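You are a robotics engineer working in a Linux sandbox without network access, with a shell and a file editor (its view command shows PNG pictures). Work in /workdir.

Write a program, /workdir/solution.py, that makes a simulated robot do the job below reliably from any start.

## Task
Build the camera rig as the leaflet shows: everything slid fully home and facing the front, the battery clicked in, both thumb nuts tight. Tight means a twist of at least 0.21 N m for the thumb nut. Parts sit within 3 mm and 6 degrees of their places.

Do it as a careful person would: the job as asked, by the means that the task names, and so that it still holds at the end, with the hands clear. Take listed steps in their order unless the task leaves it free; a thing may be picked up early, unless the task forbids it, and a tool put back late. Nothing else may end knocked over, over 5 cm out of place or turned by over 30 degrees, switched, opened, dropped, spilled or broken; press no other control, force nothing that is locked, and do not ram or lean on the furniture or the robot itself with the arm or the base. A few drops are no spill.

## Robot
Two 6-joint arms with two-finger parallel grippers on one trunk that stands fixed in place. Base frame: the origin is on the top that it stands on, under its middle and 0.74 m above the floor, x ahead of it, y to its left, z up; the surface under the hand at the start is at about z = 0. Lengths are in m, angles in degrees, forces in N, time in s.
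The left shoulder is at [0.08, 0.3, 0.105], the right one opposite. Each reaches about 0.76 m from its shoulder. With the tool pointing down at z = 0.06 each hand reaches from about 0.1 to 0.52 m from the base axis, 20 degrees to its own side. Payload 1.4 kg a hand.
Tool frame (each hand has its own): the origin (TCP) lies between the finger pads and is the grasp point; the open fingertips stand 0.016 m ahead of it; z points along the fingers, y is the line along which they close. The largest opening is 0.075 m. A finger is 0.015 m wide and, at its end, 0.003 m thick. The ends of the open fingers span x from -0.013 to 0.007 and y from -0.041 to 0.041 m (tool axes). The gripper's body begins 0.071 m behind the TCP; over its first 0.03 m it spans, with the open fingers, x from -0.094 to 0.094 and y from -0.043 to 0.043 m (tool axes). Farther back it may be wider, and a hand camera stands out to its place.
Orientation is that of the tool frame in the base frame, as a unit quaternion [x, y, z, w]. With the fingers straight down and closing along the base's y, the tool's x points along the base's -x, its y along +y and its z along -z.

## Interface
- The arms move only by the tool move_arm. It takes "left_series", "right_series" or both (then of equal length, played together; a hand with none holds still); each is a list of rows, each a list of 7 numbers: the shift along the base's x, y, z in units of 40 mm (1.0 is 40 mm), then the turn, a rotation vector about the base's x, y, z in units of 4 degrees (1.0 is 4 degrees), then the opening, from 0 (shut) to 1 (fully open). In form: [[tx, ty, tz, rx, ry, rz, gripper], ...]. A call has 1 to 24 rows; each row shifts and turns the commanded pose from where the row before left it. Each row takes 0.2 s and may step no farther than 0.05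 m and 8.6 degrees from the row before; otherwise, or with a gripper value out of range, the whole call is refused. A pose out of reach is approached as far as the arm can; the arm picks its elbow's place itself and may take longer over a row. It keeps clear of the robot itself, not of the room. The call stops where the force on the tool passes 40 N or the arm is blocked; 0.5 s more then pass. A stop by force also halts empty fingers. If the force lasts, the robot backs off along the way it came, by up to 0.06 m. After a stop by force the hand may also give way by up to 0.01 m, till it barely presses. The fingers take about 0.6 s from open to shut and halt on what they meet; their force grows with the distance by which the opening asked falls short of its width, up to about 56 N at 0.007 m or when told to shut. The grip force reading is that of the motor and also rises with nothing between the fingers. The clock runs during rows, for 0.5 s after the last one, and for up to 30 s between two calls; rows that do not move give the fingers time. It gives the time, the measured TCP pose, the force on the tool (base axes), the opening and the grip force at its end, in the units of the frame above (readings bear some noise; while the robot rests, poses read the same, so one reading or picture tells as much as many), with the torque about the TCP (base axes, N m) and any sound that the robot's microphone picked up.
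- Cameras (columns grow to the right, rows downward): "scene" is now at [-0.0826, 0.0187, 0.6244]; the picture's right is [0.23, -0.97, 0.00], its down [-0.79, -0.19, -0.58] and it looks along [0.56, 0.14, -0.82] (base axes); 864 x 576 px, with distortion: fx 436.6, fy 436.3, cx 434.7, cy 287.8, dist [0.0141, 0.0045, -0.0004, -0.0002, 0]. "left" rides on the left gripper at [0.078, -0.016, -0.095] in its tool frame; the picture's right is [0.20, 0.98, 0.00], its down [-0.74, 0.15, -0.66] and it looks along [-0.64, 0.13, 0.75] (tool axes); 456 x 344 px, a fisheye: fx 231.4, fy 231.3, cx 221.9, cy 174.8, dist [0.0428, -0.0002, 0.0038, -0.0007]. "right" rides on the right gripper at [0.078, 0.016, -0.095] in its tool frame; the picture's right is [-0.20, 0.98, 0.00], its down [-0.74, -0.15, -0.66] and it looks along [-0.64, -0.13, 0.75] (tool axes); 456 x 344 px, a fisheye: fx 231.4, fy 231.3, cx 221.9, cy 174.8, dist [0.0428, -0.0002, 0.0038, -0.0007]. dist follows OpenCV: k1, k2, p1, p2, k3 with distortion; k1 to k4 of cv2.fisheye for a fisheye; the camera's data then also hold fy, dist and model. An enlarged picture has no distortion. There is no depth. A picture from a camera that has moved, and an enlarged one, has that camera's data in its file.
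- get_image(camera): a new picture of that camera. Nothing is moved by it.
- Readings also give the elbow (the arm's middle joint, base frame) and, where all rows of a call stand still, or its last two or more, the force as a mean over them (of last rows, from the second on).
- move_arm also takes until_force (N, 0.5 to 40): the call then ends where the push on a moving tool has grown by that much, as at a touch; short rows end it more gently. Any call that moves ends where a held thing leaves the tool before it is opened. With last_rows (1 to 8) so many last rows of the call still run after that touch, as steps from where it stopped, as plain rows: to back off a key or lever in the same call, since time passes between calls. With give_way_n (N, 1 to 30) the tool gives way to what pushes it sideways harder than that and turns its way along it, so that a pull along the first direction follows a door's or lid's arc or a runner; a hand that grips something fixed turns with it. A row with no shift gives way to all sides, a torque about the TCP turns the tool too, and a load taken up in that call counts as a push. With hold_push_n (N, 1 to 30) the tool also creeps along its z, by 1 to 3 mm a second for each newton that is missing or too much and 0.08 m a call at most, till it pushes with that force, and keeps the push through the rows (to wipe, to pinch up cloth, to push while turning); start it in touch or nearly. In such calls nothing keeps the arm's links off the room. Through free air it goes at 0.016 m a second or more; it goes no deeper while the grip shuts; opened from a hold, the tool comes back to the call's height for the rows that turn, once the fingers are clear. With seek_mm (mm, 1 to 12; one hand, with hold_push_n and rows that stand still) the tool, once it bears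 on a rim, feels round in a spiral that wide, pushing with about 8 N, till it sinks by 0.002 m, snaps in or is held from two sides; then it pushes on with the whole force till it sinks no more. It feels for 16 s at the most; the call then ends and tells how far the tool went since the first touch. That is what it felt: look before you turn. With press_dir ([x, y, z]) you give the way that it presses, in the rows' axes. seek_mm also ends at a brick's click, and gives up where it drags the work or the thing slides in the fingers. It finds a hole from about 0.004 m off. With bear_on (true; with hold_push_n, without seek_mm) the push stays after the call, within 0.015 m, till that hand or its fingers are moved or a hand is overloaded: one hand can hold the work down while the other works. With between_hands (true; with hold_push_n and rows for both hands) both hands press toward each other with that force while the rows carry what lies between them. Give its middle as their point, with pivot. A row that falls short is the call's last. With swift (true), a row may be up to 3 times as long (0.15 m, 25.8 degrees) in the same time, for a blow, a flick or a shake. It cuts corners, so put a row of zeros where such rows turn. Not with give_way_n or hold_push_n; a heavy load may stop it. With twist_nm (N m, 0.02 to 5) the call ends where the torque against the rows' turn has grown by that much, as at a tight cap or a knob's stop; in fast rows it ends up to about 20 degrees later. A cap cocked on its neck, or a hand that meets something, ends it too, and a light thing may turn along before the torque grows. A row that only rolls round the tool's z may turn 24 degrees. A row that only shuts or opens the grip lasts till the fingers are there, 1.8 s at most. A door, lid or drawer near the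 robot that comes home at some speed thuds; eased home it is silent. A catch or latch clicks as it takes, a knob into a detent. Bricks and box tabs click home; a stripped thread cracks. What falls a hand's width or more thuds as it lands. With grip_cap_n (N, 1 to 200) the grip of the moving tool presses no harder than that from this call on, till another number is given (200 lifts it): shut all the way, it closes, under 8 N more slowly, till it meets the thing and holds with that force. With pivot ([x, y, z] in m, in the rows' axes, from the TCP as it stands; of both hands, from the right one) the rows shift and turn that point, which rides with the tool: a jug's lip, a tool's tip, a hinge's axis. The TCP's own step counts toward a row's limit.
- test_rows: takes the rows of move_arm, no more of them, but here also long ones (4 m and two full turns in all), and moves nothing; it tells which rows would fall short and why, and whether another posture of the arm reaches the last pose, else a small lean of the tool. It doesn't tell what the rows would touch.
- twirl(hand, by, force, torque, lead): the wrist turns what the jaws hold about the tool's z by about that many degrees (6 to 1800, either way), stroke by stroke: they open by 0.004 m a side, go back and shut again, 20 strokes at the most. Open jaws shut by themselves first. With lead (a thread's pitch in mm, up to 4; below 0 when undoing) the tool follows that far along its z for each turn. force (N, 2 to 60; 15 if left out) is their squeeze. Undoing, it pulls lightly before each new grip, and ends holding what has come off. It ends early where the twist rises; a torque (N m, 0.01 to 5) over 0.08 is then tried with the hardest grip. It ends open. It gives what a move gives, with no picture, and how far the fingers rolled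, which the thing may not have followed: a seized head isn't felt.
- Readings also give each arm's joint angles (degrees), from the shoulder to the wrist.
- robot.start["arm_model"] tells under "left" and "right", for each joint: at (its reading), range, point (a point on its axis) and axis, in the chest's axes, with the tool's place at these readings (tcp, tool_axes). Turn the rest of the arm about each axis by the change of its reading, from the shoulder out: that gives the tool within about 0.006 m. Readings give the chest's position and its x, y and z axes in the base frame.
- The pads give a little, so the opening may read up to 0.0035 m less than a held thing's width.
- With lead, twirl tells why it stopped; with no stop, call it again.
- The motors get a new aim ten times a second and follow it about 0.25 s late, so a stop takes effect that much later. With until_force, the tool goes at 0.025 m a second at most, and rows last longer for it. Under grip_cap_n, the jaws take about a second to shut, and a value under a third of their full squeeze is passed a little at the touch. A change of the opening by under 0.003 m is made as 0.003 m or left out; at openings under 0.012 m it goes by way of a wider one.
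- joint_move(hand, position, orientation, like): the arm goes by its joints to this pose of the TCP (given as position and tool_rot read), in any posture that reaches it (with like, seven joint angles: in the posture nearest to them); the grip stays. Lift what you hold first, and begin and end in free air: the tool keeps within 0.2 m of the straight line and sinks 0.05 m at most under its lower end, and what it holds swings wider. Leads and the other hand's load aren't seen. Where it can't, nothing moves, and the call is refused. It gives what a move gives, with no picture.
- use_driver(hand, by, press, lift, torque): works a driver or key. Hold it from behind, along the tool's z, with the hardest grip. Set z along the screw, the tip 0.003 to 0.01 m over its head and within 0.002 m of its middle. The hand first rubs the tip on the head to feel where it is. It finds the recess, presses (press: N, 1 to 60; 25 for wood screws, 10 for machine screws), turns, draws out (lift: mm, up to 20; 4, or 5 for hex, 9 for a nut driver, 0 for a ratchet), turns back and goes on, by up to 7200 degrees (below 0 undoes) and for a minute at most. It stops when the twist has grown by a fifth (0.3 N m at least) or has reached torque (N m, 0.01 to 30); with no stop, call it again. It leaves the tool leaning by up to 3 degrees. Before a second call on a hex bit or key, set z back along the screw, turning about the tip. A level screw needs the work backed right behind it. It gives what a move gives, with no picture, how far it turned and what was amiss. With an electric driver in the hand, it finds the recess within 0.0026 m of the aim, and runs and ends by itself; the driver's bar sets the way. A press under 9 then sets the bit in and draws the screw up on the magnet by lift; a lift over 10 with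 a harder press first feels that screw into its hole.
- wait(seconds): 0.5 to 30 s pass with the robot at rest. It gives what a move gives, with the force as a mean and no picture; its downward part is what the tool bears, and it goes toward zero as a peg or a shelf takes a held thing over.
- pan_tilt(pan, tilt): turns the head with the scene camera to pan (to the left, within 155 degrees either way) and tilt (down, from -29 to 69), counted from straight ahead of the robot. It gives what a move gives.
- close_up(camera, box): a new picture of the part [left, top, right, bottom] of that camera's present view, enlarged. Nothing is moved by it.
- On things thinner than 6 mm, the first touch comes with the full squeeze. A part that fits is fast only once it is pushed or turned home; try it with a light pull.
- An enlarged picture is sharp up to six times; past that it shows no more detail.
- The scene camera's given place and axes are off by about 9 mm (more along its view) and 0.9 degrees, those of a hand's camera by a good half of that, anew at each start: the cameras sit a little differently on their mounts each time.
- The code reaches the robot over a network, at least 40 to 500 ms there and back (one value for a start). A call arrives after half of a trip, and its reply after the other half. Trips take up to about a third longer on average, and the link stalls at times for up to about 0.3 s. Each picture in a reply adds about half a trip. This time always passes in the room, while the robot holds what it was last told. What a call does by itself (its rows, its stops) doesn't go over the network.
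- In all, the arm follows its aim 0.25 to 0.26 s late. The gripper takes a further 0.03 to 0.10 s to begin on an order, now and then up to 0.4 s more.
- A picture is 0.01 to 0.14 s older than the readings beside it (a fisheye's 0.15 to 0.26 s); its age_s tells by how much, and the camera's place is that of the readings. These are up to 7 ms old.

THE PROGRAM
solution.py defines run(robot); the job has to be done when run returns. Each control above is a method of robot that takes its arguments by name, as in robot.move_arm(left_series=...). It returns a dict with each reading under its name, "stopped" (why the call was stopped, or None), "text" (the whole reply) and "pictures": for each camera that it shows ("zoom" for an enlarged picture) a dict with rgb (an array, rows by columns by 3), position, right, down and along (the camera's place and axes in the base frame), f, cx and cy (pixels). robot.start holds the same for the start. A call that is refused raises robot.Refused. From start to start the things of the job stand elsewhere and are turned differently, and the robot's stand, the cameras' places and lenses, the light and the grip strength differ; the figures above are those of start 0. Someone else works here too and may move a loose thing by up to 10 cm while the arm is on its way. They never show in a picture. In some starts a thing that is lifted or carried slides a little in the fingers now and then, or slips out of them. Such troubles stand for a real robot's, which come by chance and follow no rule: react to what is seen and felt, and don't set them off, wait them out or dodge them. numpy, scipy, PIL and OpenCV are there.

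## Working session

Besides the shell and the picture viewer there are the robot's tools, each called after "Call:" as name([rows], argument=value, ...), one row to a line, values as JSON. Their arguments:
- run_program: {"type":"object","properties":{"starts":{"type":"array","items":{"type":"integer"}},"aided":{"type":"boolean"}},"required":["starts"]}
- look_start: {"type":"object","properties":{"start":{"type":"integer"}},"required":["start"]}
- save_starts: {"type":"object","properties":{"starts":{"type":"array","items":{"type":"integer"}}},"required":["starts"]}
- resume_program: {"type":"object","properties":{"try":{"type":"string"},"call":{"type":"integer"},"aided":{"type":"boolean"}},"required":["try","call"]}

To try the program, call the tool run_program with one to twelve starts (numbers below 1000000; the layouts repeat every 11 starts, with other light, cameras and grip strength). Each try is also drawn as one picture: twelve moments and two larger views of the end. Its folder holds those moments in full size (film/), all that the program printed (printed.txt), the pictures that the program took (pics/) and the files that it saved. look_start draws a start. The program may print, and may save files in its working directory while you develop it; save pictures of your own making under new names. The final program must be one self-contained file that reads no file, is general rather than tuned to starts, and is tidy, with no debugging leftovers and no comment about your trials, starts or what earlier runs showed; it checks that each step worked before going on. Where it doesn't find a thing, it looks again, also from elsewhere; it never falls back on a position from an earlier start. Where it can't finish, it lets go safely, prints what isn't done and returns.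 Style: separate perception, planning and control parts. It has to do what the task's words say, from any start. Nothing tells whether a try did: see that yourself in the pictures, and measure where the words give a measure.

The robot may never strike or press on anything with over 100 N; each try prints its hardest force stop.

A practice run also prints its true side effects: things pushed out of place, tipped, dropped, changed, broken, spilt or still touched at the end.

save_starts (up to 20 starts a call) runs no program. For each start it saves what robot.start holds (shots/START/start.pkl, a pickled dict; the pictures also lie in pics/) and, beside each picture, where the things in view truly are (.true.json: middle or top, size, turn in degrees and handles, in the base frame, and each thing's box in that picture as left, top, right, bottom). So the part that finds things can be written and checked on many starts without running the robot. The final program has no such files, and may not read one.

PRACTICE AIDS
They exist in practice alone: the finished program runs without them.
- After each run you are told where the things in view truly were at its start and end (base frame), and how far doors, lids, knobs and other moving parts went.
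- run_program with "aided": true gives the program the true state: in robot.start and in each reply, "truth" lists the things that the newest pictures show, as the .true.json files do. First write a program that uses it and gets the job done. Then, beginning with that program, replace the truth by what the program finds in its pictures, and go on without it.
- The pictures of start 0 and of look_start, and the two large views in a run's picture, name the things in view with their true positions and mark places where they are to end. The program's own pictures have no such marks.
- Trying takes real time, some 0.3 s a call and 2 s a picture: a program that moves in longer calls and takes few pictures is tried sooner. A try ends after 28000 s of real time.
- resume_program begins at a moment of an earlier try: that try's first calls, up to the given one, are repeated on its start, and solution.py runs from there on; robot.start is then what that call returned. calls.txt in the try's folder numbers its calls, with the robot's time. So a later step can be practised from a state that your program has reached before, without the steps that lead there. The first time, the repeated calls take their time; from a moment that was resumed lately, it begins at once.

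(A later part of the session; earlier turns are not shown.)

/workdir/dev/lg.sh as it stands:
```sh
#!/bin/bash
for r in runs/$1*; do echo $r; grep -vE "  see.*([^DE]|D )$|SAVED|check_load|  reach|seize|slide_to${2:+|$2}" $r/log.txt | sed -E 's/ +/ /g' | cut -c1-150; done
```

```bash
cd /workdir; awk '$1>=905 && $1<=976' runs/076_start105/log.txt | grep -v "see .* \(stand\|holder\|filter\|grip\|bar\|nut\|light\|hood\|battery\)" | cut -c1-150; dev/lg.sh 076 "study|sight [^w]|plan_leg|overlook" | tail -32
```

```text
909   home_in 0.22
910      see r microphone 1.28 90mm [-0.2 0.3 0.1 0.1 -0.0 -0.0] 
910      see r windshield 1.01 292mm [0.3 0.1 -0.1 -0.2 -0.0 0.0] 
911      see s microphone 0.94 386mm [0.1 0.2 -0.1 0.1 0.1 -0.1] 
911      see s windshield 1.11 93mm [-0.7 -0.1 0.3 -0.2 0.3 -0.2] 
911   study [[0.3, -44.5, -0.0]] [0. 0. 0.]
912   move_in [[-0.9, -36.9, 1.5]] [-2. -3. -1.] w 27.7
915 TROUBLE the windshield does not go on
915 ===== windshield cpu 18 14:45:30
917      see r windshield 0.88 260mm [1.8 -0.1 -0.1 0.4 -0.0 6.5] WIDE
919      see r windshield 1.00 314mm [0.7 -1.7 -0.1 -0.1 0.0 -2.4] WIDE
919      see s windshield 1.23 105mm [-0.7 0.5 1.1 -0.1 -0.0 -0.2] 
923      see r windshield 0.88 316mm [0.1 -0.2 -0.0 -0.4 -0.2 0.2] 
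925      see r windshield 0.91 324mm [0.1 -0.2 0.0 -0.3 -0.1 0.2] 
925      see s windshield 0.92 163mm [0.3 -1.9 -0.2 0.4 0.1 -0.2] 
925   check_load [1.6 0.0 2.5 -1.2 -2.2 -0.5]
926      see s windshield 0.90 169mm [0.0 -0.1 -0.0 0.2 0.1 -0.1] 
933      see r windshield 1.15 309mm [1.7 -0.1 -0.4 -0.1 -0.0 0.2] 
933   plan_leg windshield r(0, -2, 15.5)15deg cost 3.0 seat
935      see r windshield 1.10 188mm [0.4 -0.1 -0.3 -0.3 -0.0 -0.0] 
935   overlook True
937      see r windshield 1.17 210mm [1.5 1.1 0.2 0.1 -0.0 0.2] 
939      see r windshield 1.12 319mm [0.6 0.2 -0.8 -0.1 -0.0 0.1] 
940   reach [-0.4 -1.1 -0.3 -0.0 0.2 0.4]
950   has_lost_load ALARM False w 26.5
953   close_to 28.0 -> 28.1
953   seize 28.1/31 2
955      see r windshield 1.01 312mm [-0.0 -0.2 0.2 -0.5 0.0 -0.4] 
955   has_lost_load ALARM False w 28.1
957      see r windshield 0.93 319mm [-0.1 0.0 -0.1 0.0 0.0 -0.2] 
960   plan_leg windshield r(0, -2, 15.5)15deg cost 3.0 seat
962      see r windshield 1.08 185mm [1.0 1.2 -1.4 -0.6 0.2 -0.3] 
962   overlook True
964      see r windshield 1.17 200mm [0.8 0.9 -0.9 0.4 0.1 0.4] 
966      see r windshield 1.11 324mm [0.0 -0.0 -0.0 -0.1 -0.0 0.2] 
967   reach [-0.0 -0.9 0.3 0.0 0.2 0.3]
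969   has_lost_load ALARM False w 27.3
971   close_to 27.6 -> 27.7
971   seize 27.7/31 2.7
973      see r windshield 0.90 328mm [-0.0 0.8 -0.7 0.2 -0.0 -0.7] 
976   plan_leg windshield r(0, -2, 15.5)15deg cost 2.8 seat
1075 close_to 24.8 -> 25.0
1095 has_lost_load ALARM False w 23.8
1097 close_to 24.4 -> 24.6
1102 TROUBLE the windshield does not come into a fitting grasp
1102 ===== windshield cpu 33 14:48:58
1115 has_lost_load ALARM False w 23.4
1119 has_lost_load ALARM False w 24.2
1119 close_to 24.0 -> 24.2
1142 has_lost_load ALARM False w 22.2
1145 has_lost_load ALARM False w 22.2
1148 has_lost_load ALARM False w 19.1
1149 has_lost_load ALARM False w 23.0
1151 has_lost_load ALARM False w 23.8
1152 close_to 23.6 -> 23.4
1166 see r windshield 1.09 356mm [1.4 -0.1 -0.6 0.2 0.3 -2.4] WIDE
1177 has_lost_load ALARM False w 23.8
1179 close_to 23.2 -> 23.0
1194 approach [[-0.5, -47.2, -2.8]] doubt [0.5 0.2 0.3 0.3 0.8 0.3]
1199 home_in 0.61
1203 home_in 0.43
1206 move_in [[0.6, -37.6, 0.1]] [-2. -4. -1.] w 23.0
1209 TROUBLE the windshield does not go on
1209 ===== windshield cpu 42 14:51:57
1216 see r windshield 0.89 333mm [-0.3 -0.0 0.0 -0.6 0.0 19.9] WIDE
1239 close_to 23.4 -> 23.4
1249 see r bar 0.88 282mm [-0.0 1.7 -1.0 0.5 -0.4 -0.2] WIDE
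1254 approach [[-0.8, -46.0, -3.2]] doubt [0.5 0.2 0.3 0.3 0.9 0.3]
1257 home_in 0.19
1260 move_in [[-0.7, -38.5, 0.8]] [-3. -4. 0.] w 23.4
1263 TROUBLE the windshield does not go on
1263 ===== windshield cpu 51 14:53:52
1263 FINISHED ['camera', 'battery', 'hood', 'left grip', 'right grip', 'top bar', 'left nut', 'right nut', 'light', 'microphone', 'filter'] cpu 51 14:
```

```bash
cd /workdir && wc -l src/*.py && cat src/j_skills.py
```

```text
   213 src/a_geometry.py
   259 src/b_solids.py
   118 src/c_models.py
   247 src/d_vision.py
   142 src/d_wsearch.py
   227 src/e_belief.py
   316 src/f_world.py
   256 src/f_xfinder.py
   146 src/g_paths.py
   588 src/h_grasps.py
    54 src/h_looks.py
   275 src/i_control.py
   137 src/i_scout.py
   643 src/j_skills.py
   117 src/k_job.py
  3738 total


# =====================================================================================
# Control: taking, passing and putting down
# =====================================================================================

class Handler:
    """Takes things, passes them from hand to hand and puts them down."""

    cradle_depth = 1.4 * MM

    def __init__(self, world, drivers, scout):
        self.world, self.drivers, self.scout = world, drivers, scout

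    def opening_for(self, body, hold):
        """The widest useful opening that the things round a grasp allow."""
        world, arm = self.world, hold.arm
        q = arm.posture_for(body.pose() @ hold.tool())[0][None]
        openings = [min(hold.grasp.width() + room * MM, WIDEST) for room in (24, 18, 12)]
        gaps = [Space(arm, world.obstacles(arm, [body]), world.wall, opening).clearance(q, 6 * MM)[0] for opening in openings]
        return next(opening for opening, gap in zip(openings, gaps) if gap > gaps[-1] - MM)

    def reach(self, body, hold, opening, tolerance=1.5 * MM):
        """Brings the open fingers round a thing, steering by the hand's camera."""
        arm, driver = hold.arm, self.drivers[hold.arm]

        def aim(back):
            return body.pose() @ hold.tool() @ shift(z=-back)

        driver.opening = opening
        driver.travel(driver.first_free([aim(back) for back in (0.05, 0.04, 0.03)]))
        for back in (0.02, 0.0):
            body.loosen(spread_of([0.5, 0.5, 0.1], [0.1, 0.1, 0.5]), body.level_axes())
            if not self.world.look_at(arm.camera, body).good:
                self.world.lose(body)
                raise Trouble(f"the {body.kind} is not where it was")
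            driver.glide(aim(back), 6 * MM)
        for _ in range(2):
            if pose_gap(arm.tool.pose(), aim(0))[0] > tolerance:
                driver.glide(aim(0))
        if pose_gap(arm.tool.pose(), aim(0))[0] > 7 * MM:
            raise Trouble(f"the fingers do not get to the {body.kind}")

    def seize(self, body, hold, gently=False):
        """Shuts the fingers on a thing, or just so far that they cradle it."""
        if gently:
            self.drivers[hold.arm].close_to(hold.grasp.width() - self.cradle_depth)
        else:
            self.drivers[hold.arm].shut(HANDLINGS[body.kind].squeeze)
        if not hold.grasp.fills(hold.arm.width):
            raise Trouble(f"the fingers have missed the {body.kind}")

    def is_held(self, arm):
        """Whether the load is still in the fingers; those that only cradle it are shut to feel that."""
        if self.drivers[arm].opening > 0:
            with contextlib.suppress(Trouble):
                self.drivers[arm].shut(HANDLINGS[arm.load.kind].squeeze)
        return arm.load.grasp.fills(arm.width)

    def take(self, body, hold):
        """The thing now rides in the fingers, which have centred it."""
        arm, grasp = hold.arm, hold.grasp
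        body.relabel(hold.symmetry)
        body.attach(arm.tool)
        arm.load, body.grasp, body.pressed_to = body, grasp, arm.width
        body.loosen(spread_of([0.7, 3, 0.7], np.array([3, 2, 3]) * (1 + 3 * grasp.skewed)), grasp.pads())
        body.expect(arm.tool, inv(grasp.tool), spread_of([50, 0.3, 50], np.array([1, 50, 1]) * (1 + 20 * grasp.skewed)), grasp.pads())

    def check_load(self, arm):
        if not self.world.look_at_load(arm):
            raise Trouble(f"the {arm.load.kind} is not to be seen in the fingers")

    def check_room(self, arm, poses):
        """Makes sure that a hand can bring its load to some poses, as that lies in the fingers now."""
        q, room = arm.posture_for(arm.tool_for(np.array(poses)))
        space = Space(arm, self.world.obstacles(arm), self.world.wall, arm.width)
        if room.min() < -3 * DEG or space.clearance(q).min() < -4 * MM:
            raise Trouble(f"the {arm.load.kind} has moved too far in the fingers")

    def pick(self, body, hold, gently):
        """Lifts a thing off the table, and tells whether it has come along; a cradle that was too loose is tightened."""
        arm, driver = hold.arm, self.drivers.use(hold.arm)
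        self.reach(body, hold, self.opening_for(body, hold))
        lying, lift = body.pose(), lift_of(arm, body.kind, body.pose())
        if hold.grasp.pinch.down is not None:
            driver.glide(shift(z=-2 * MM) @ arm.tool.pose(), MM, free=False)
            driver.press([arm.q], -1.0 * Z, FINGERTIP)
        self.seize(body, hold, gently)
        self.take(body, hold)
        driver.withdraw(lift)
        if gently and not (self.world.look_at(arm.camera, body).good and body.pose()[2, 3] > lying[2, 3] + lift[2] / 2):
            self.cradle_depth += 0.4 * MM
            driver.withdraw(-0.7 * lift)
            self.open_hand(arm, None, 0.02)
            body.place(None, lying, spread_of(2, 2))
            self.back_off(arm)
            return False
        self.check_load(arm)
        return True

    def open_hand(self, arm, parent, room=12 * MM):
        """Opens the fingers; the load stays on a parent from now on."""
        body, opening = arm.load, arm.load.grasp.width() + room
        body.attach(parent)
        arm.load = body.grasp = None
        self.drivers[arm].open(opening)

    def back_off(self, arm):
        self.drivers[arm].withdraw(-0.035 * arm.tool.pose()[:3, 2])

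    def put(self, arm, goal):
        driver, body = self.drivers[arm], arm.load
        above = pose(lift_of(arm, body.kind, goal)) @ goal
        self.check_room(arm, [above, goal])
        driver.travel(driver.posture(arm.tool_for(above)))
        self.check_load(arm)
        self.world.look_at(self.world.scene, body)
        self.check_room(arm, [above, goal])
        if pose_gap(body.pose(), above)[1] > 10 * DEG:
            driver.travel(driver.posture(arm.tool_for(above)))
        driver.glide(arm.tool_for(shift(z=5 * MM) @ goal))
        driver.glide(arm.tool_for(shift(z=-2 * MM) @ goal), 2.5 * MM, free=False)
        driver.press([arm.q], -1.5 * Z, apply(body.local, body.model.centre))
        driver.relax()
        self.open_hand(arm, None)
        body.loosen(spread_of(2, 3), body.level_axes())
        body.expect(None, goal, spread_of([50, 50, 0.2], [0.2, 0.2, 50]), body.level_axes())
        self.back_off(arm)
        if not self.world.look_at(arm.camera, body).good:
            body.astray = body.tumbled = True
            raise Trouble(f"the {body.kind} does not stand as it was put down")

    def set_down(self, arm):
        """Puts the load on a free spot, or the filter back in its holder; what cannot be stood up is laid down."""
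        self.drivers.use(arm)
        self.world.look_at_load(arm)
        goal = plan_set_down(self.world, arm, False)
        goal = plan_set_down(self.world, arm, True) if goal is None else goal
        if goal is None:
            raise Trouble(f"there is no place to put the {arm.load.kind} down")
        self.put(arm, goal)

    def give_up_lost(self, arm):
        """Opens fingers that have lost their load, which may lie in any way below them."""
        body = arm.load
        self.open_hand(arm, None)
        body.local = shift(z=-apply(body.pose(), body.model.corners)[:, 2].min()) @ body.local
        body.astray, body.tumbled, body.joint = True, True, None

    def get_clear(self, arm):
        """Opens an empty hand and draws it back from whatever it is close to."""
        driver = self.drivers[arm]
        if driver.opening == 0:
            driver.relax()
            driver.open(arm.width + 0.016)
        if driver.space().clearance(arm.q[None])[0] < 0.015:
            self.back_off(arm)

    def hand_over(self, giver, goal, taker):
        body, driver = giver.load, self.drivers[giver]
        driver.travel(driver.posture(giver.tool_for(goal)))
        self.check_load(giver)
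        self.world.look_at(self.world.scene, body)
        if pose_gap(inv(body.local), body.grasp.tool)[1] > 12 * DEG:
            raise Trouble(f"the {body.kind} has moved too far in the fingers")
        self.reach(body, taker, min(taker.grasp.width() + PASSING_ROOM, WIDEST), MM)
        self.seize(body, taker, taker.grasp.pinch.soft)
        self.open_hand(giver, None, PASSING_ROOM)
        self.take(body, taker)
        self.back_off(giver)
        driver.park()
        self.check_load(taker.arm)

    def fetch(self, body, joint, host):
        """Gets a thing into a hand that can fit it; its axes are then those that it will have in its seat."""
        for _ in range(10):
            if body.astray:
                raise Trouble(f"the {body.kind} is not where it was")
            leg = plan_leg(self.world, body, joint, host)
            if leg is None:
                body.found_from = self.world.scene.pose()[:3, 3]
                raise Trouble(f"no grasp takes the {body.kind} to its seat")
            if not self.scout.overlook(leg.body, leg.pick):
                self.scout.find_missing(4)
                continue
            if not self.pick(leg.body, leg.pick, leg.pick.grasp.pinch.soft and leg.seat_symmetry is not None):
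                continue
            if leg.taker is not None:
                self.hand_over(leg.pick.arm, leg.goal, leg.taker)
            elif leg.goal is not None:
                self.put(leg.pick.arm, leg.goal)
            if leg.seat_symmetry is not None:
                body.relabel(inv(leg.seat_symmetry))
                return (leg.taker or leg.pick).arm
        raise Trouble(f"the {body.kind} does not come into a fitting grasp")


# =====================================================================================
# Control: fitting a thing to its host
# =====================================================================================

class Fitting:
    """One step of the leaflet: a thing is brought to its host and slid straight home."""

    DITHERS = [(0, 0), (0, 0), *[(radius * math.cos(2.4 * i), radius * math.sin(2.4 * i))
                                 for i, radius in enumerate(np.linspace(0.7, 2.0, 12) * MM)]]
    HOVER, AIM, TOUCH, DRAG = 2.5 * MM, 0.45 * MM, 6 * MM, 0.5

    def __init__(self, handler, joint, body, host):
        self.handler, self.world, self.joint, self.body, self.host = handler, handler.world, joint, body, host
        self.tips, self.travel, self.stop = np.array(joint.tips) * MM, joint.travel * MM, joint.last_stretch * MM
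        self.onward = -Z if joint.shoe else joint.way
        self.arm = self.driver = None

    def misfit(self):
        """How far the thing is short of its seat, how far beside its way, and by how much it is turned."""
        handling, centre, T = HANDLINGS[self.body.kind], self.body.model.centre, self.body.pose_in(self.host)
        error = inv(self.joint.at(0)) @ T @ self.joint.symmetry_toward(T)
        offset, turned = apply(error, centre) - centre, rotvec(error[:3, :3])
        return (-offset @ self.joint.way, np.linalg.norm(np.cross(offset, self.joint.way)),
                np.linalg.norm(turned - handling.round * (turned @ handling.round)))

    def short(self):
        return self.misfit()[0]

    def engaged(self):
        short, beside, turned = self.misfit()
        return -8 * MM < short < self.travel - 3 * MM and beside < (4.5 if self.joint.shoe else 7) * MM and turned < 12 * DEG

    def seated(self, tolerance):
        short, beside, turned = self.misfit()
        return -4 * MM < short < tolerance and beside < 3 * MM and turned < 6 * DEG

    def aim(self, T):
        """The tool's pose that gives the thing a pose on its host."""
        return self.arm.tool_for(self.host.pose() @ T)

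    def work_with(self, arm):
        self.arm, self.driver = arm, self.handler.drivers.use(arm)

    def study(self, radius):
        """Looks at the thing's tips and at its host, with the hand's camera and from the head."""
        bodies = self.world.family(self.host) + [self.body]
        for tip in self.tips if np.ptp(self.tips) > 0.1 else [self.tips.mean(0)]:
            for camera in (self.arm.camera, self.world.scene):
                self.world.look(camera, bodies, apply(self.body.pose(), tip), radius)

    def sight(self, cameras):
        """Looks how the thing sits on its host, and tells whether it has been seen there."""
        body = self.body
        body.loosen(spread_of(0.8 + 1.5 * np.abs(self.joint.way), 1.5), pose(body.model.centre))
        return any([self.world.look(camera, self.world.family(body), body.centre(), body.model.radius + 0.03)[body].good
                    for camera in cameras])

    def inspect(self, arm):
        if not self.sight([arm.camera, self.world.scene]):
            self.body.astray = self.body.tumbled = True
            raise Trouble(f"the {self.joint.name} is not to be seen in its place")

    def has_shifted(self):
        """Whether a thing that had been fitted has left its seat; in doubt, a hand takes a closer look."""
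        if not (self.sight([self.world.scene]) and self.seated(2 * MM)):
            self.look_closer()
        return not self.seated(2 * MM)

    def look_closer(self):
        arm = self.handler.scout.look_at(self.body, self.world.arms, 0.25, 0.04, [self.world.scene.pose()[:3, 3]])
        if arm is not None:
            self.inspect(arm)

    def check_room(self):
        self.handler.check_room(self.arm, self.host.pose() @ np.array([self.joint.entry(6 * MM), self.joint.at(self.stop)]))

    def approach(self):
        """Brings the thing before its host; anew if it has swung round in the fingers on the way."""
        for _ in range(2):
            local = self.body.local
            self.check_room()
            self.driver.travel(self.driver.first_free([self.aim(self.joint.entry(gap)) for gap in (0.022, 0.016, 0.01)]))
            self.handler.check_load(self.arm)
            if pose_gap(local, self.body.local)[1] < 8 * DEG:
                break
        self.world.look(self.arm.camera, self.world.family(self.host) + [self.body])
        self.study(0.06)
        self.check_room()
        self.driver.glide(self.aim(self.joint.entry(self.HOVER + 3.5 * MM)), 5 * MM)
        self.study(0.04)

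    def push(self, postures, force, down=1.0):
        """Moves on while pushing along the way; a foot is held down in its shoe, and a host is held home in its own."""
        effort = force * self.joint.way - self.joint.shoe * down * Z
        if self.joint.way[2] and self.host.joint is not None and self.host.joint.shoe:
            effort = effort + (0.4 + 0.2 * force) * Y
        self.driver.press(postures, self.host.pose()[:3, :3] @ effort, apply(self.body.local, self.tips.mean(0)))

    def slide_to(self, short, down=1.0):
< truncated lines 314-317 >
...iddle = pose(apply(self.body.local, self.tips.mean(0)))
        angle = min(2 * DEG, 1.5 * MM / (np.ptp(self.tips[:, 0]) / 2 + MM))
        tools = [self.arm.tool.pose() @ middle @ turn(axis, side * angle) @ inv(middle)
                 for axis in self.body.local[:3, :3].T for side in (1, 1, -1, -1, 0)]
        self.push(self.driver.postures_near(tools), force, down)

    def hover_for(self, dither):
        return pose(dither[0] * X + dither[1] * np.cross(self.onward, X) * (not self.joint.shoe)) @ self.joint.entry(self.HOVER)

    def misses(self, hover):
        return apply(self.body.pose_in(self.host), self.tips) - apply(hover, self.tips)

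    def off_line(self, hover):
        return np.linalg.norm(np.cross(self.misses(hover), self.onward), axis=1).max()

    def line_up(self, hover):
        """Brings the tips just before the host, and tells how the posture changes with each metre onward."""
        goal, inside = self.driver.posture(np.array([self.aim(hover), self.aim(pose(8 * MM * self.onward) @ hover)]))
        self.driver.home_in(goal, inside, lambda: self.off_line(hover), self.AIM)
        return (inside - goal) / (8 * MM)

    def move_in(self, hover, rate):
        """Moves the tips on into the host, or down before a shoe."""
        depth = self.HOVER + self.TOUCH - self.misses(hover).mean(0) @ self.onward
        self.driver.carry_on(np.outer(np.linspace(0, depth, max(6, int(depth / (1.7 * MM))))[1:], rate))

    def touch_mouth(self, dither):
        hover = self.hover_for(dither)
        self.move_in(hover, self.line_up(hover))

    def is_in(self, depth, look):
        """Whether the thing has gone in so far; a look may show that it is in farther than reckoned."""
        if self.short() > self.travel - depth and look:
            self.study(0.04)
            depth += MM
        return self.short() < self.travel - depth

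    def goes_in(self, attempt):
        return self.is_in(3 * MM, attempt % 3 == 0)

    def enter(self):
        for attempt, dither in enumerate(self.DITHERS):
            self.touch_mouth(dither)
            if self.goes_in(attempt):
                return
            self.draw_out(self.HOVER + 2.5 * MM)
            if attempt % 3 == 1:
                self.handler.check_load(self.arm)
                self.study(0.04)
        raise Trouble(f"the {self.joint.name} does not go in")

    def draw_out(self, gap):
        """Takes the thing back the way that it came."""
        for T in [self.joint.at(self.travel)] * self.joint.shoe + [self.joint.entry(gap)]:
            self.driver.glide(self.aim(T), 4 * MM, free=False)

    def advance(self):
        """Slides the thing on till it is home; where it sticks, it is rocked and pushed harder."""
        forces = list(self.joint.forces)
        while forces and self.short() > self.stop + MM:
            before = self.short()
            step = min(before - self.stop + 2 * MM, 0.025 if self.joint.way[2] else 0.012)
            self.slide_to(before - step)
            if before - self.short() < 0.35 * step and self.short() > self.stop + MM:
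                self.wiggle(forces.pop(0))
        self.push([self.arm.q] * 2, self.joint.forces[0])
        self.driver.relax()

    def drive_home(self):
        body = self.body
        for _ in range(3):
            self.advance()
            body.loosen(0.2 * np.sqrt(np.diag(body.play())))
            self.world.look(self.arm.camera, self.world.family(self.host) + [body], body.centre(), body.model.radius + 0.02)
            if self.short() < self.stop + 2 * MM:
                break
        if self.short() > self.stop + 5 * MM:
            raise Trouble(f"the {self.joint.name} sticks on its way")
        self.release()

    def release(self):
        self.handler.open_hand(self.arm, self.host)
        self.body.joint = self.joint
        self.handler.back_off(self.arm)
        self.inspect(self.arm)

    def regrasp(self):
        hold = plan_regrasp(self.world, self.body, self.joint, self.host)
        if hold is None:
            raise Trouble(f"no grasp reaches the {self.joint.name} where it sits")
        self.body.relabel(self.joint.symmetry_toward(self.body.pose_in(self.host)))
        self.work_with(hold.arm)
        self.handler.reach(self.body, hold, self.handler.opening_for(self.body, hold))
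        self.handler.seize(self.body, hold)
        self.handler.take(self.body, hold)
        self.body.relabel(inv(hold.symmetry))

    def mend(self):
        """Takes hold of a thing that is on its host, and drives it home."""
        self.regrasp()
        self.drive_home()

    def finish(self, tolerance):
        """Does what is to do once the thing has been slid on, and tells within what it should then be of its seat."""
        if self.seated(tolerance):
            return tolerance
        self.mend()
        return 3 * MM

    def break_off(self):
        """Leaves the thing on its host if it is well in, or else takes it back out."""
        short, beside, _ = self.misfit()
        held = self.handler.is_held(self.arm)
        if held:
            self.driver.relax()
        if self.engaged() and (short < 0.6 * self.travel or not held):
            self.release()
        elif short < self.travel + 0.01 and beside < 0.015 and held:
            self.draw_out(0.015)

    def may_keep_hold(self):
        """Whether the next attempt goes on with the same grasp. The filter would not stand if it were put down."""
        return self.body.setbacks % 2 == 1 or self.body.kind == "filter"

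    def run(self, tolerance):
        """Does what is still to do of the step."""
        holder = next((arm for arm in self.world.arms if arm.load is self.body), None)
        if holder is not None or not self.engaged():
            self.work_with(holder or self.handler.fetch(self.body, self.joint, self.host))
            self.approach()
            self.enter()
            self.drive_home()
        if not (self.engaged() and self.seated(self.finish(tolerance))):
            self.look_closer()
            raise Trouble(f"the {self.joint.name} does not sit as it should")
        self.body.expect(self.host, self.joint.at(0) @ inv(self.joint.symmetry_toward(self.body.pose_in(self.host))),
                         spread_of(0.7, 1.5 + 90 * np.abs(HANDLINGS[self.body.kind].round)), pose(self.body.model.centre))


class Shoeing(Fitting):
    """A foot is set down before its shoe and slid in."""

    DITHERS, AIM, TOUCH = Fitting.DITHERS[:7], MM, 2 * MM

    def goes_in(self, attempt):
        down = min(1.5 + attempt, 6)
        self.slide_to(self.travel - 0.011, down)
        if self.short() > self.travel - 7 * MM:
            self.wiggle(self.joint.forces[0], down)
        return self.is_in(6 * MM, attempt % 3 == 0)


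class Latching(Fitting):
    """The thing slides in as far as its latch and is then pressed home."""

    FORCES = (32, 38, 44, 52)

    def click(self):
        """Presses the thing into its latch with the shut fingers."""
        def top():
            return apply(self.body.pose(), self.body.model.high * Z)

        def aim(height):
            return pose(top() + height * Z, rotation) @ pose(-FINGERTIP)

        plan = plan_press(self.world, self.body, top(), self.host.pose()[:3, :3] @ Y)
        if plan is None:
            raise Trouble(f"no finger reaches the {self.joint.name}")
        arm, rotation, way = plan
        self.work_with(arm)
        driver = self.driver
        driver.travel(driver.first_free([aim(0.02), aim(0.012)]))
        self.world.look(arm.camera, self.world.family(self.body), self.body.centre(), 0.05)
        driver.shut(20)
        driver.heard = ""
        for force in self.FORCES:
            driver.glide(aim(4 * MM), 5 * MM, force == self.FORCES[0])
            driver.glide(aim(-MM), 2 * MM, free=False)
            driver.bear_down(force * way, FINGERTIP)
            if "snap" in driver.heard or "click" in driver.heard:
                break
        driver.withdraw(0.03 * Z)
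        driver.open(WIDEST)
        self.body.nudge(np.concatenate([-self.short() * Z / 2, np.zeros(3)]))
        self.body.loosen(spread_of([0, 0, 5], 0))
        self.inspect(arm)

    def finish(self, tolerance):
        if self.short() > self.stop + 4 * MM:
            self.mend()
        if self.short() > tolerance:
            self.click()
        return tolerance


class Screwing(Fitting):
    """A nut is set on its rod and turned down."""

    PITCH, TIGHT = 1.25 * MM, 0.25

    def twist(self, axis):
        """The torque about an upright axis that the tool reads."""
        return (self.driver.moment + np.cross(self.arm.tool.pose()[:3, 3] - axis[:3, 3], self.driver.force))[2]

    def tighten(self):
        """Turns the nut down stroke by stroke, till two strokes running meet the torque."""
        def axis():
            return self.host.pose() @ self.joint.at(max(0.0, self.short()))

        def arc():
            return self.driver.posture(np.array([axis() @ turn(Z, angle) @ grasp.tool for angle in angles]))

        def stroke(down):
            postures = arc()
            self.driver.press([*postures[1:], postures[-1]], -down * Z, grasp.pinch.contact())
            return self.twist(axis())

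        body, plan = self.body, plan_stroke(self.world, self.body, axis())
        if plan is None:
            raise Trouble(f"no hand can turn the {self.joint.name}")
        arm, grasp, angles = plan
        self.work_with(arm)
        middle = len(angles) // 2
        hold = Hold(arm, grasp, inv(body.pose()) @ axis() @ turn(Z, angles[middle]))
        self.handler.reach(body, hold, STROKE_OPENING)
        self.driver.follow(arc()[middle::-1])
        idle, sinking, met = stroke(0.0), self.PITCH * np.ptp(angles) / (2 * math.pi), 0
        for count in range(int(2 * self.stop / sinking) + 4):
            self.driver.follow(arc()[-2::-1])
            if count % 3 == 0:
                body.loosen(spread_of([0.2, 0.2, 0.6], 0.3))
                self.world.look(arm.camera, [self.host, self.world.the("bar"), body], body.centre(), 0.04)
            self.handler.seize(body, hold)
            met = met + 1 if stroke(1.0) - idle > self.TIGHT else 0
            self.driver.relax()
            self.driver.open(STROKE_OPENING)
            body.nudge(np.concatenate([-np.clip(self.short(), 0, sinking) * Z, np.zeros(3)]))
            if met == 2:
                break
        self.driver.follow(arc()[:middle - 1:-1], free=False)
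        self.handler.back_off(arm)
        self.inspect(arm)
        if met < 2:
            raise Trouble(f"the {self.joint.name} does not get tight")

    def finish(self, tolerance):
        if self.short() > self.stop + 4 * MM:
            self.mend()
        self.tighten()
        return 3 * MM


class Sleeving(Fitting):
    """Foam is slipped over its host. A firm grip flattens its mouth, so it is only cradled till the host is inside."""

    HOVER, TOUCH, DRAG = 3.5 * MM, 12 * MM, 2.0

    def may_keep_hold(self):
        return False

    def enter(self):
        hover = self.hover_for(self.DITHERS[self.body.setbacks % 7])
        for _ in range(4):
            rate = self.line_up(hover)
            self.study(0.04)
            if self.off_line(hover) < 0.7 * MM:
                break
        try:
            self.move_in(hover, rate)
        except Trouble:
            if self.short() > self.travel + 2 * MM:
                raise
            self.push(self.driver.line(self.aim(self.joint.at(self.travel - self.TOUCH)), 2 * MM), 0.5)
        self.driver.shut(HANDLINGS[self.body.kind].squeeze)
        self.driver.relax()
        stays_round = self.arm.width > self.body.grasp.width() - 3.5 * MM
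        if not (stays_round and self.sight([self.arm.camera, self.world.scene]) and self.short() < self.travel - 3 * MM):
            self.draw_out(0.015)
            self.handler.cradle_depth -= 0.2 * MM
            raise Trouble(f"the {self.joint.name} does not go on")

    def sight(self, cameras):
        """Tries the foam at places all along its host, since its outline tells little of how far on it is."""
        def put(short):
            body.place(self.host, self.joint.at(short), spread_of(0.8 + 2.2 * np.abs(self.joint.way), 2))

        def evidence(short):
            put(short)
            return sum(Sighting(world, view, camera, body, body.pieces()).evidence for camera, view in views)

        world, body, parent, local = self.world, self.body, self.body.parent, self.body.local
        middle = apply(self.host.pose() @ self.joint.at(self.travel / 3), body.model.centre)
        views = [(camera, world.picture(camera, middle, body.model.radius + 0.035)) for camera in cameras]
        for (camera, view), host in itertools.product(views, world.family(self.host)):
            world.observe(view, camera, host)
        put(max(np.arange(0, self.travel, 6 * MM), key=evidence))
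        if not any([world.observe(view, camera, body).good for camera, view in views]):
            body.place(parent, local, spread_of(3, 3))
            return False
        body.attach(parent)
        return True

    def askew(self):
        """How far the foam lies beside its place on the rig, as its host has play in its shoe."""
        centre = self.body.model.centre
        return np.linalg.norm(np.cross(apply(inv(self.square_seat()) @ self.body.pose(), centre) - centre, self.joint.way))

    def square_seat(self):
        return self.host.parent.pose() @ self.host.joint.at(0) @ self.joint.at(0)

    def seated(self, tolerance):
        return super().seated(tolerance) and self.askew() < tolerance + 0.5 * MM

    def advance(self):
        """Slides the foam on till the hand is at its place or is held up."""
        for _ in range(6):
            before = self.short()
            self.slide_to(max(before - 7 * MM, -MM))
            if self.short() < 0 or before - self.short() < 2 * MM:
                break
        self.driver.relax()

    def drive_home(self):
        self.world.look(self.arm.camera, self.world.family(self.host), self.host.centre(), 0.06)
        for _ in range(2):
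            self.advance()
            if self.sight([self.arm.camera, self.world.scene]) and self.short() < 0.6 * self.travel:
                return self.release()
            self.wiggle(self.joint.forces[0])
        raise Trouble(f"the {self.joint.name} sticks on its way")

    def mend(self):
        """Takes a firm hold, which the host inside now allows, slides the foam home and turns both to the front."""
        self.regrasp()
        self.advance()
        seat = self.square_seat()
        goal, onward = self.driver.posture(self.arm.tool_for(np.array([seat @ pose(k * MM * self.joint.way) for k in (0, 1)])))
        self.driver.home_in(goal, onward, self.askew, 0.8 * MM, 3)
        self.driver.carry_on(np.outer([1, 2, 3], onward - goal))
        self.driver.relax()
        self.release()


FITTINGS = dict(camera=Shoeing, light=Shoeing, microphone=Shoeing, battery=Latching, nut=Screwing, windshield=Sleeving)
```

```bash
cd /workdir && cat src/k_job.py
```

```text
# =====================================================================================
# The job
# =====================================================================================

class Job:
    """Goes through the leaflet's steps; a step that fails is cleared up and tried anew."""

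    ATTEMPTS = 8
    UNLOCKED = ("camera", "hood", "light", "microphone", "filter", "windshield")

    def __init__(self, robot):
        self.world = World(robot)
        self.drivers = Drivers(self.world)
        self.scout = Scout(self.world, self.drivers)
        self.handler = Handler(self.world, self.drivers, self.scout)
        self.fitting, self.done = None, []

    def persist(self, action, attempts):
        """Tells whether an action worked in one of so many attempts."""
        for _ in range(attempts):
            try:
                action()
                return True
            except (Trouble, self.world.robot.Refused, ValueError) as trouble:
                print(f"Setback: {trouble}.")
                self.world.setbacks += 1
        return False

    def part_for(self, joint):
        """The thing that is in a joint already, or else the nearest one that is free."""
        seat = apply(self.world.the(joint.host).pose(), np.array(joint.seat) * MM)
        parts = [body for body in self.world.bodies
                 if body.kind == joint.kind and (body.joint is None or body.joint.name == joint.name)]
        return min(parts, key=lambda body: (body.joint is None, body.grasp is None, body.astray,
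                                            np.linalg.norm(body.centre() - seat)))

    def fitting_for(self, joint):
        return FITTINGS.get(joint.kind, Fitting)(self.handler, joint, self.part_for(joint), self.world.the(joint.host))

    def clear_up(self, keep):
        """Frees the hands after a setback; a part that was on its way to its seat may be kept in hand."""
        fitting, self.fitting = self.fitting, None
        keep = keep and fitting is not None and fitting.arm is not None
        if fitting is not None:
            fitting.body.setbacks += 1
            keep = keep and fitting.may_keep_hold()
            if fitting.arm is not None and fitting.arm.load is fitting.body:
                fitting.break_off()
        for arm in self.world.arms:
            if arm.load is not None and not self.handler.is_held(arm):
                self.handler.give_up_lost(arm)
            if arm.load is None:
                self.handler.get_clear(arm)
            elif keep:
                self.world.look_at_load(arm)
        for arm in self.world.arms:
            if arm.load is not None and not keep:
                self.handler.set_down(arm)

    def is_busy(self):
        return self.fitting is not None or any(arm.load is not None for arm in self.world.arms)

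    def fit(self, joint, tolerance):
        if self.is_busy():
            self.clear_up(keep=True)
        if not self.is_busy():
            self.scout.find_missing(12 if self.part_for(joint).astray or self.world.the(joint.host).astray else 3)
        fitting = self.fitting_for(joint)
        for body in (fitting.body, fitting.host):
            if body.astray:
                raise Trouble(f"the {body.kind} is not to be found")
        self.fitting = fitting
        fitting.run(tolerance)
        self.fitting = None

    def refit(self, joint):
        if self.is_busy() or self.part_for(joint).astray or self.fitting_for(joint).has_shifted():
            self.fit(joint, 2 * MM)

    def review(self, joints):
        """Looks once more at those of some finished steps that nothing locks, and mends what has come undone."""
        for joint in joints:
            if joint.kind in self.UNLOCKED and not self.persist(lambda: self.refit(joint), 3):
                self.done.remove(joint.name)
                self.persist(self.withdraw, 3)

    def build(self):
        for joint in JOINTS:
            if joint.name not in self.done:
                if not self.persist(lambda: self.fit(joint, 1.5 * MM), self.ATTEMPTS):
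                    return
                self.done.append(joint.name)
                self.review([under for under in self.finished()
                             if under.kind == joint.host and not self.fitting_for(under).seated(2 * MM)])
        self.persist(self.withdraw, 3)
        self.review(self.finished())

    def finished(self):
        return [joint for joint in JOINTS if joint.name in self.done]

    def withdraw(self):
        self.clear_up(keep=False)
        for driver in self.drivers.values():
            driver.park()

    def run(self):
        if self.persist(self.scout.start, 2):
            self.build()
        self.persist(self.withdraw, 3)
        undone = [joint.name for joint in JOINTS if joint.name not in self.done]
        print("Not done: " + ", ".join(undone) + "." if undone else "The rig is built.")


def run(robot):
    Job(robot).run()
```

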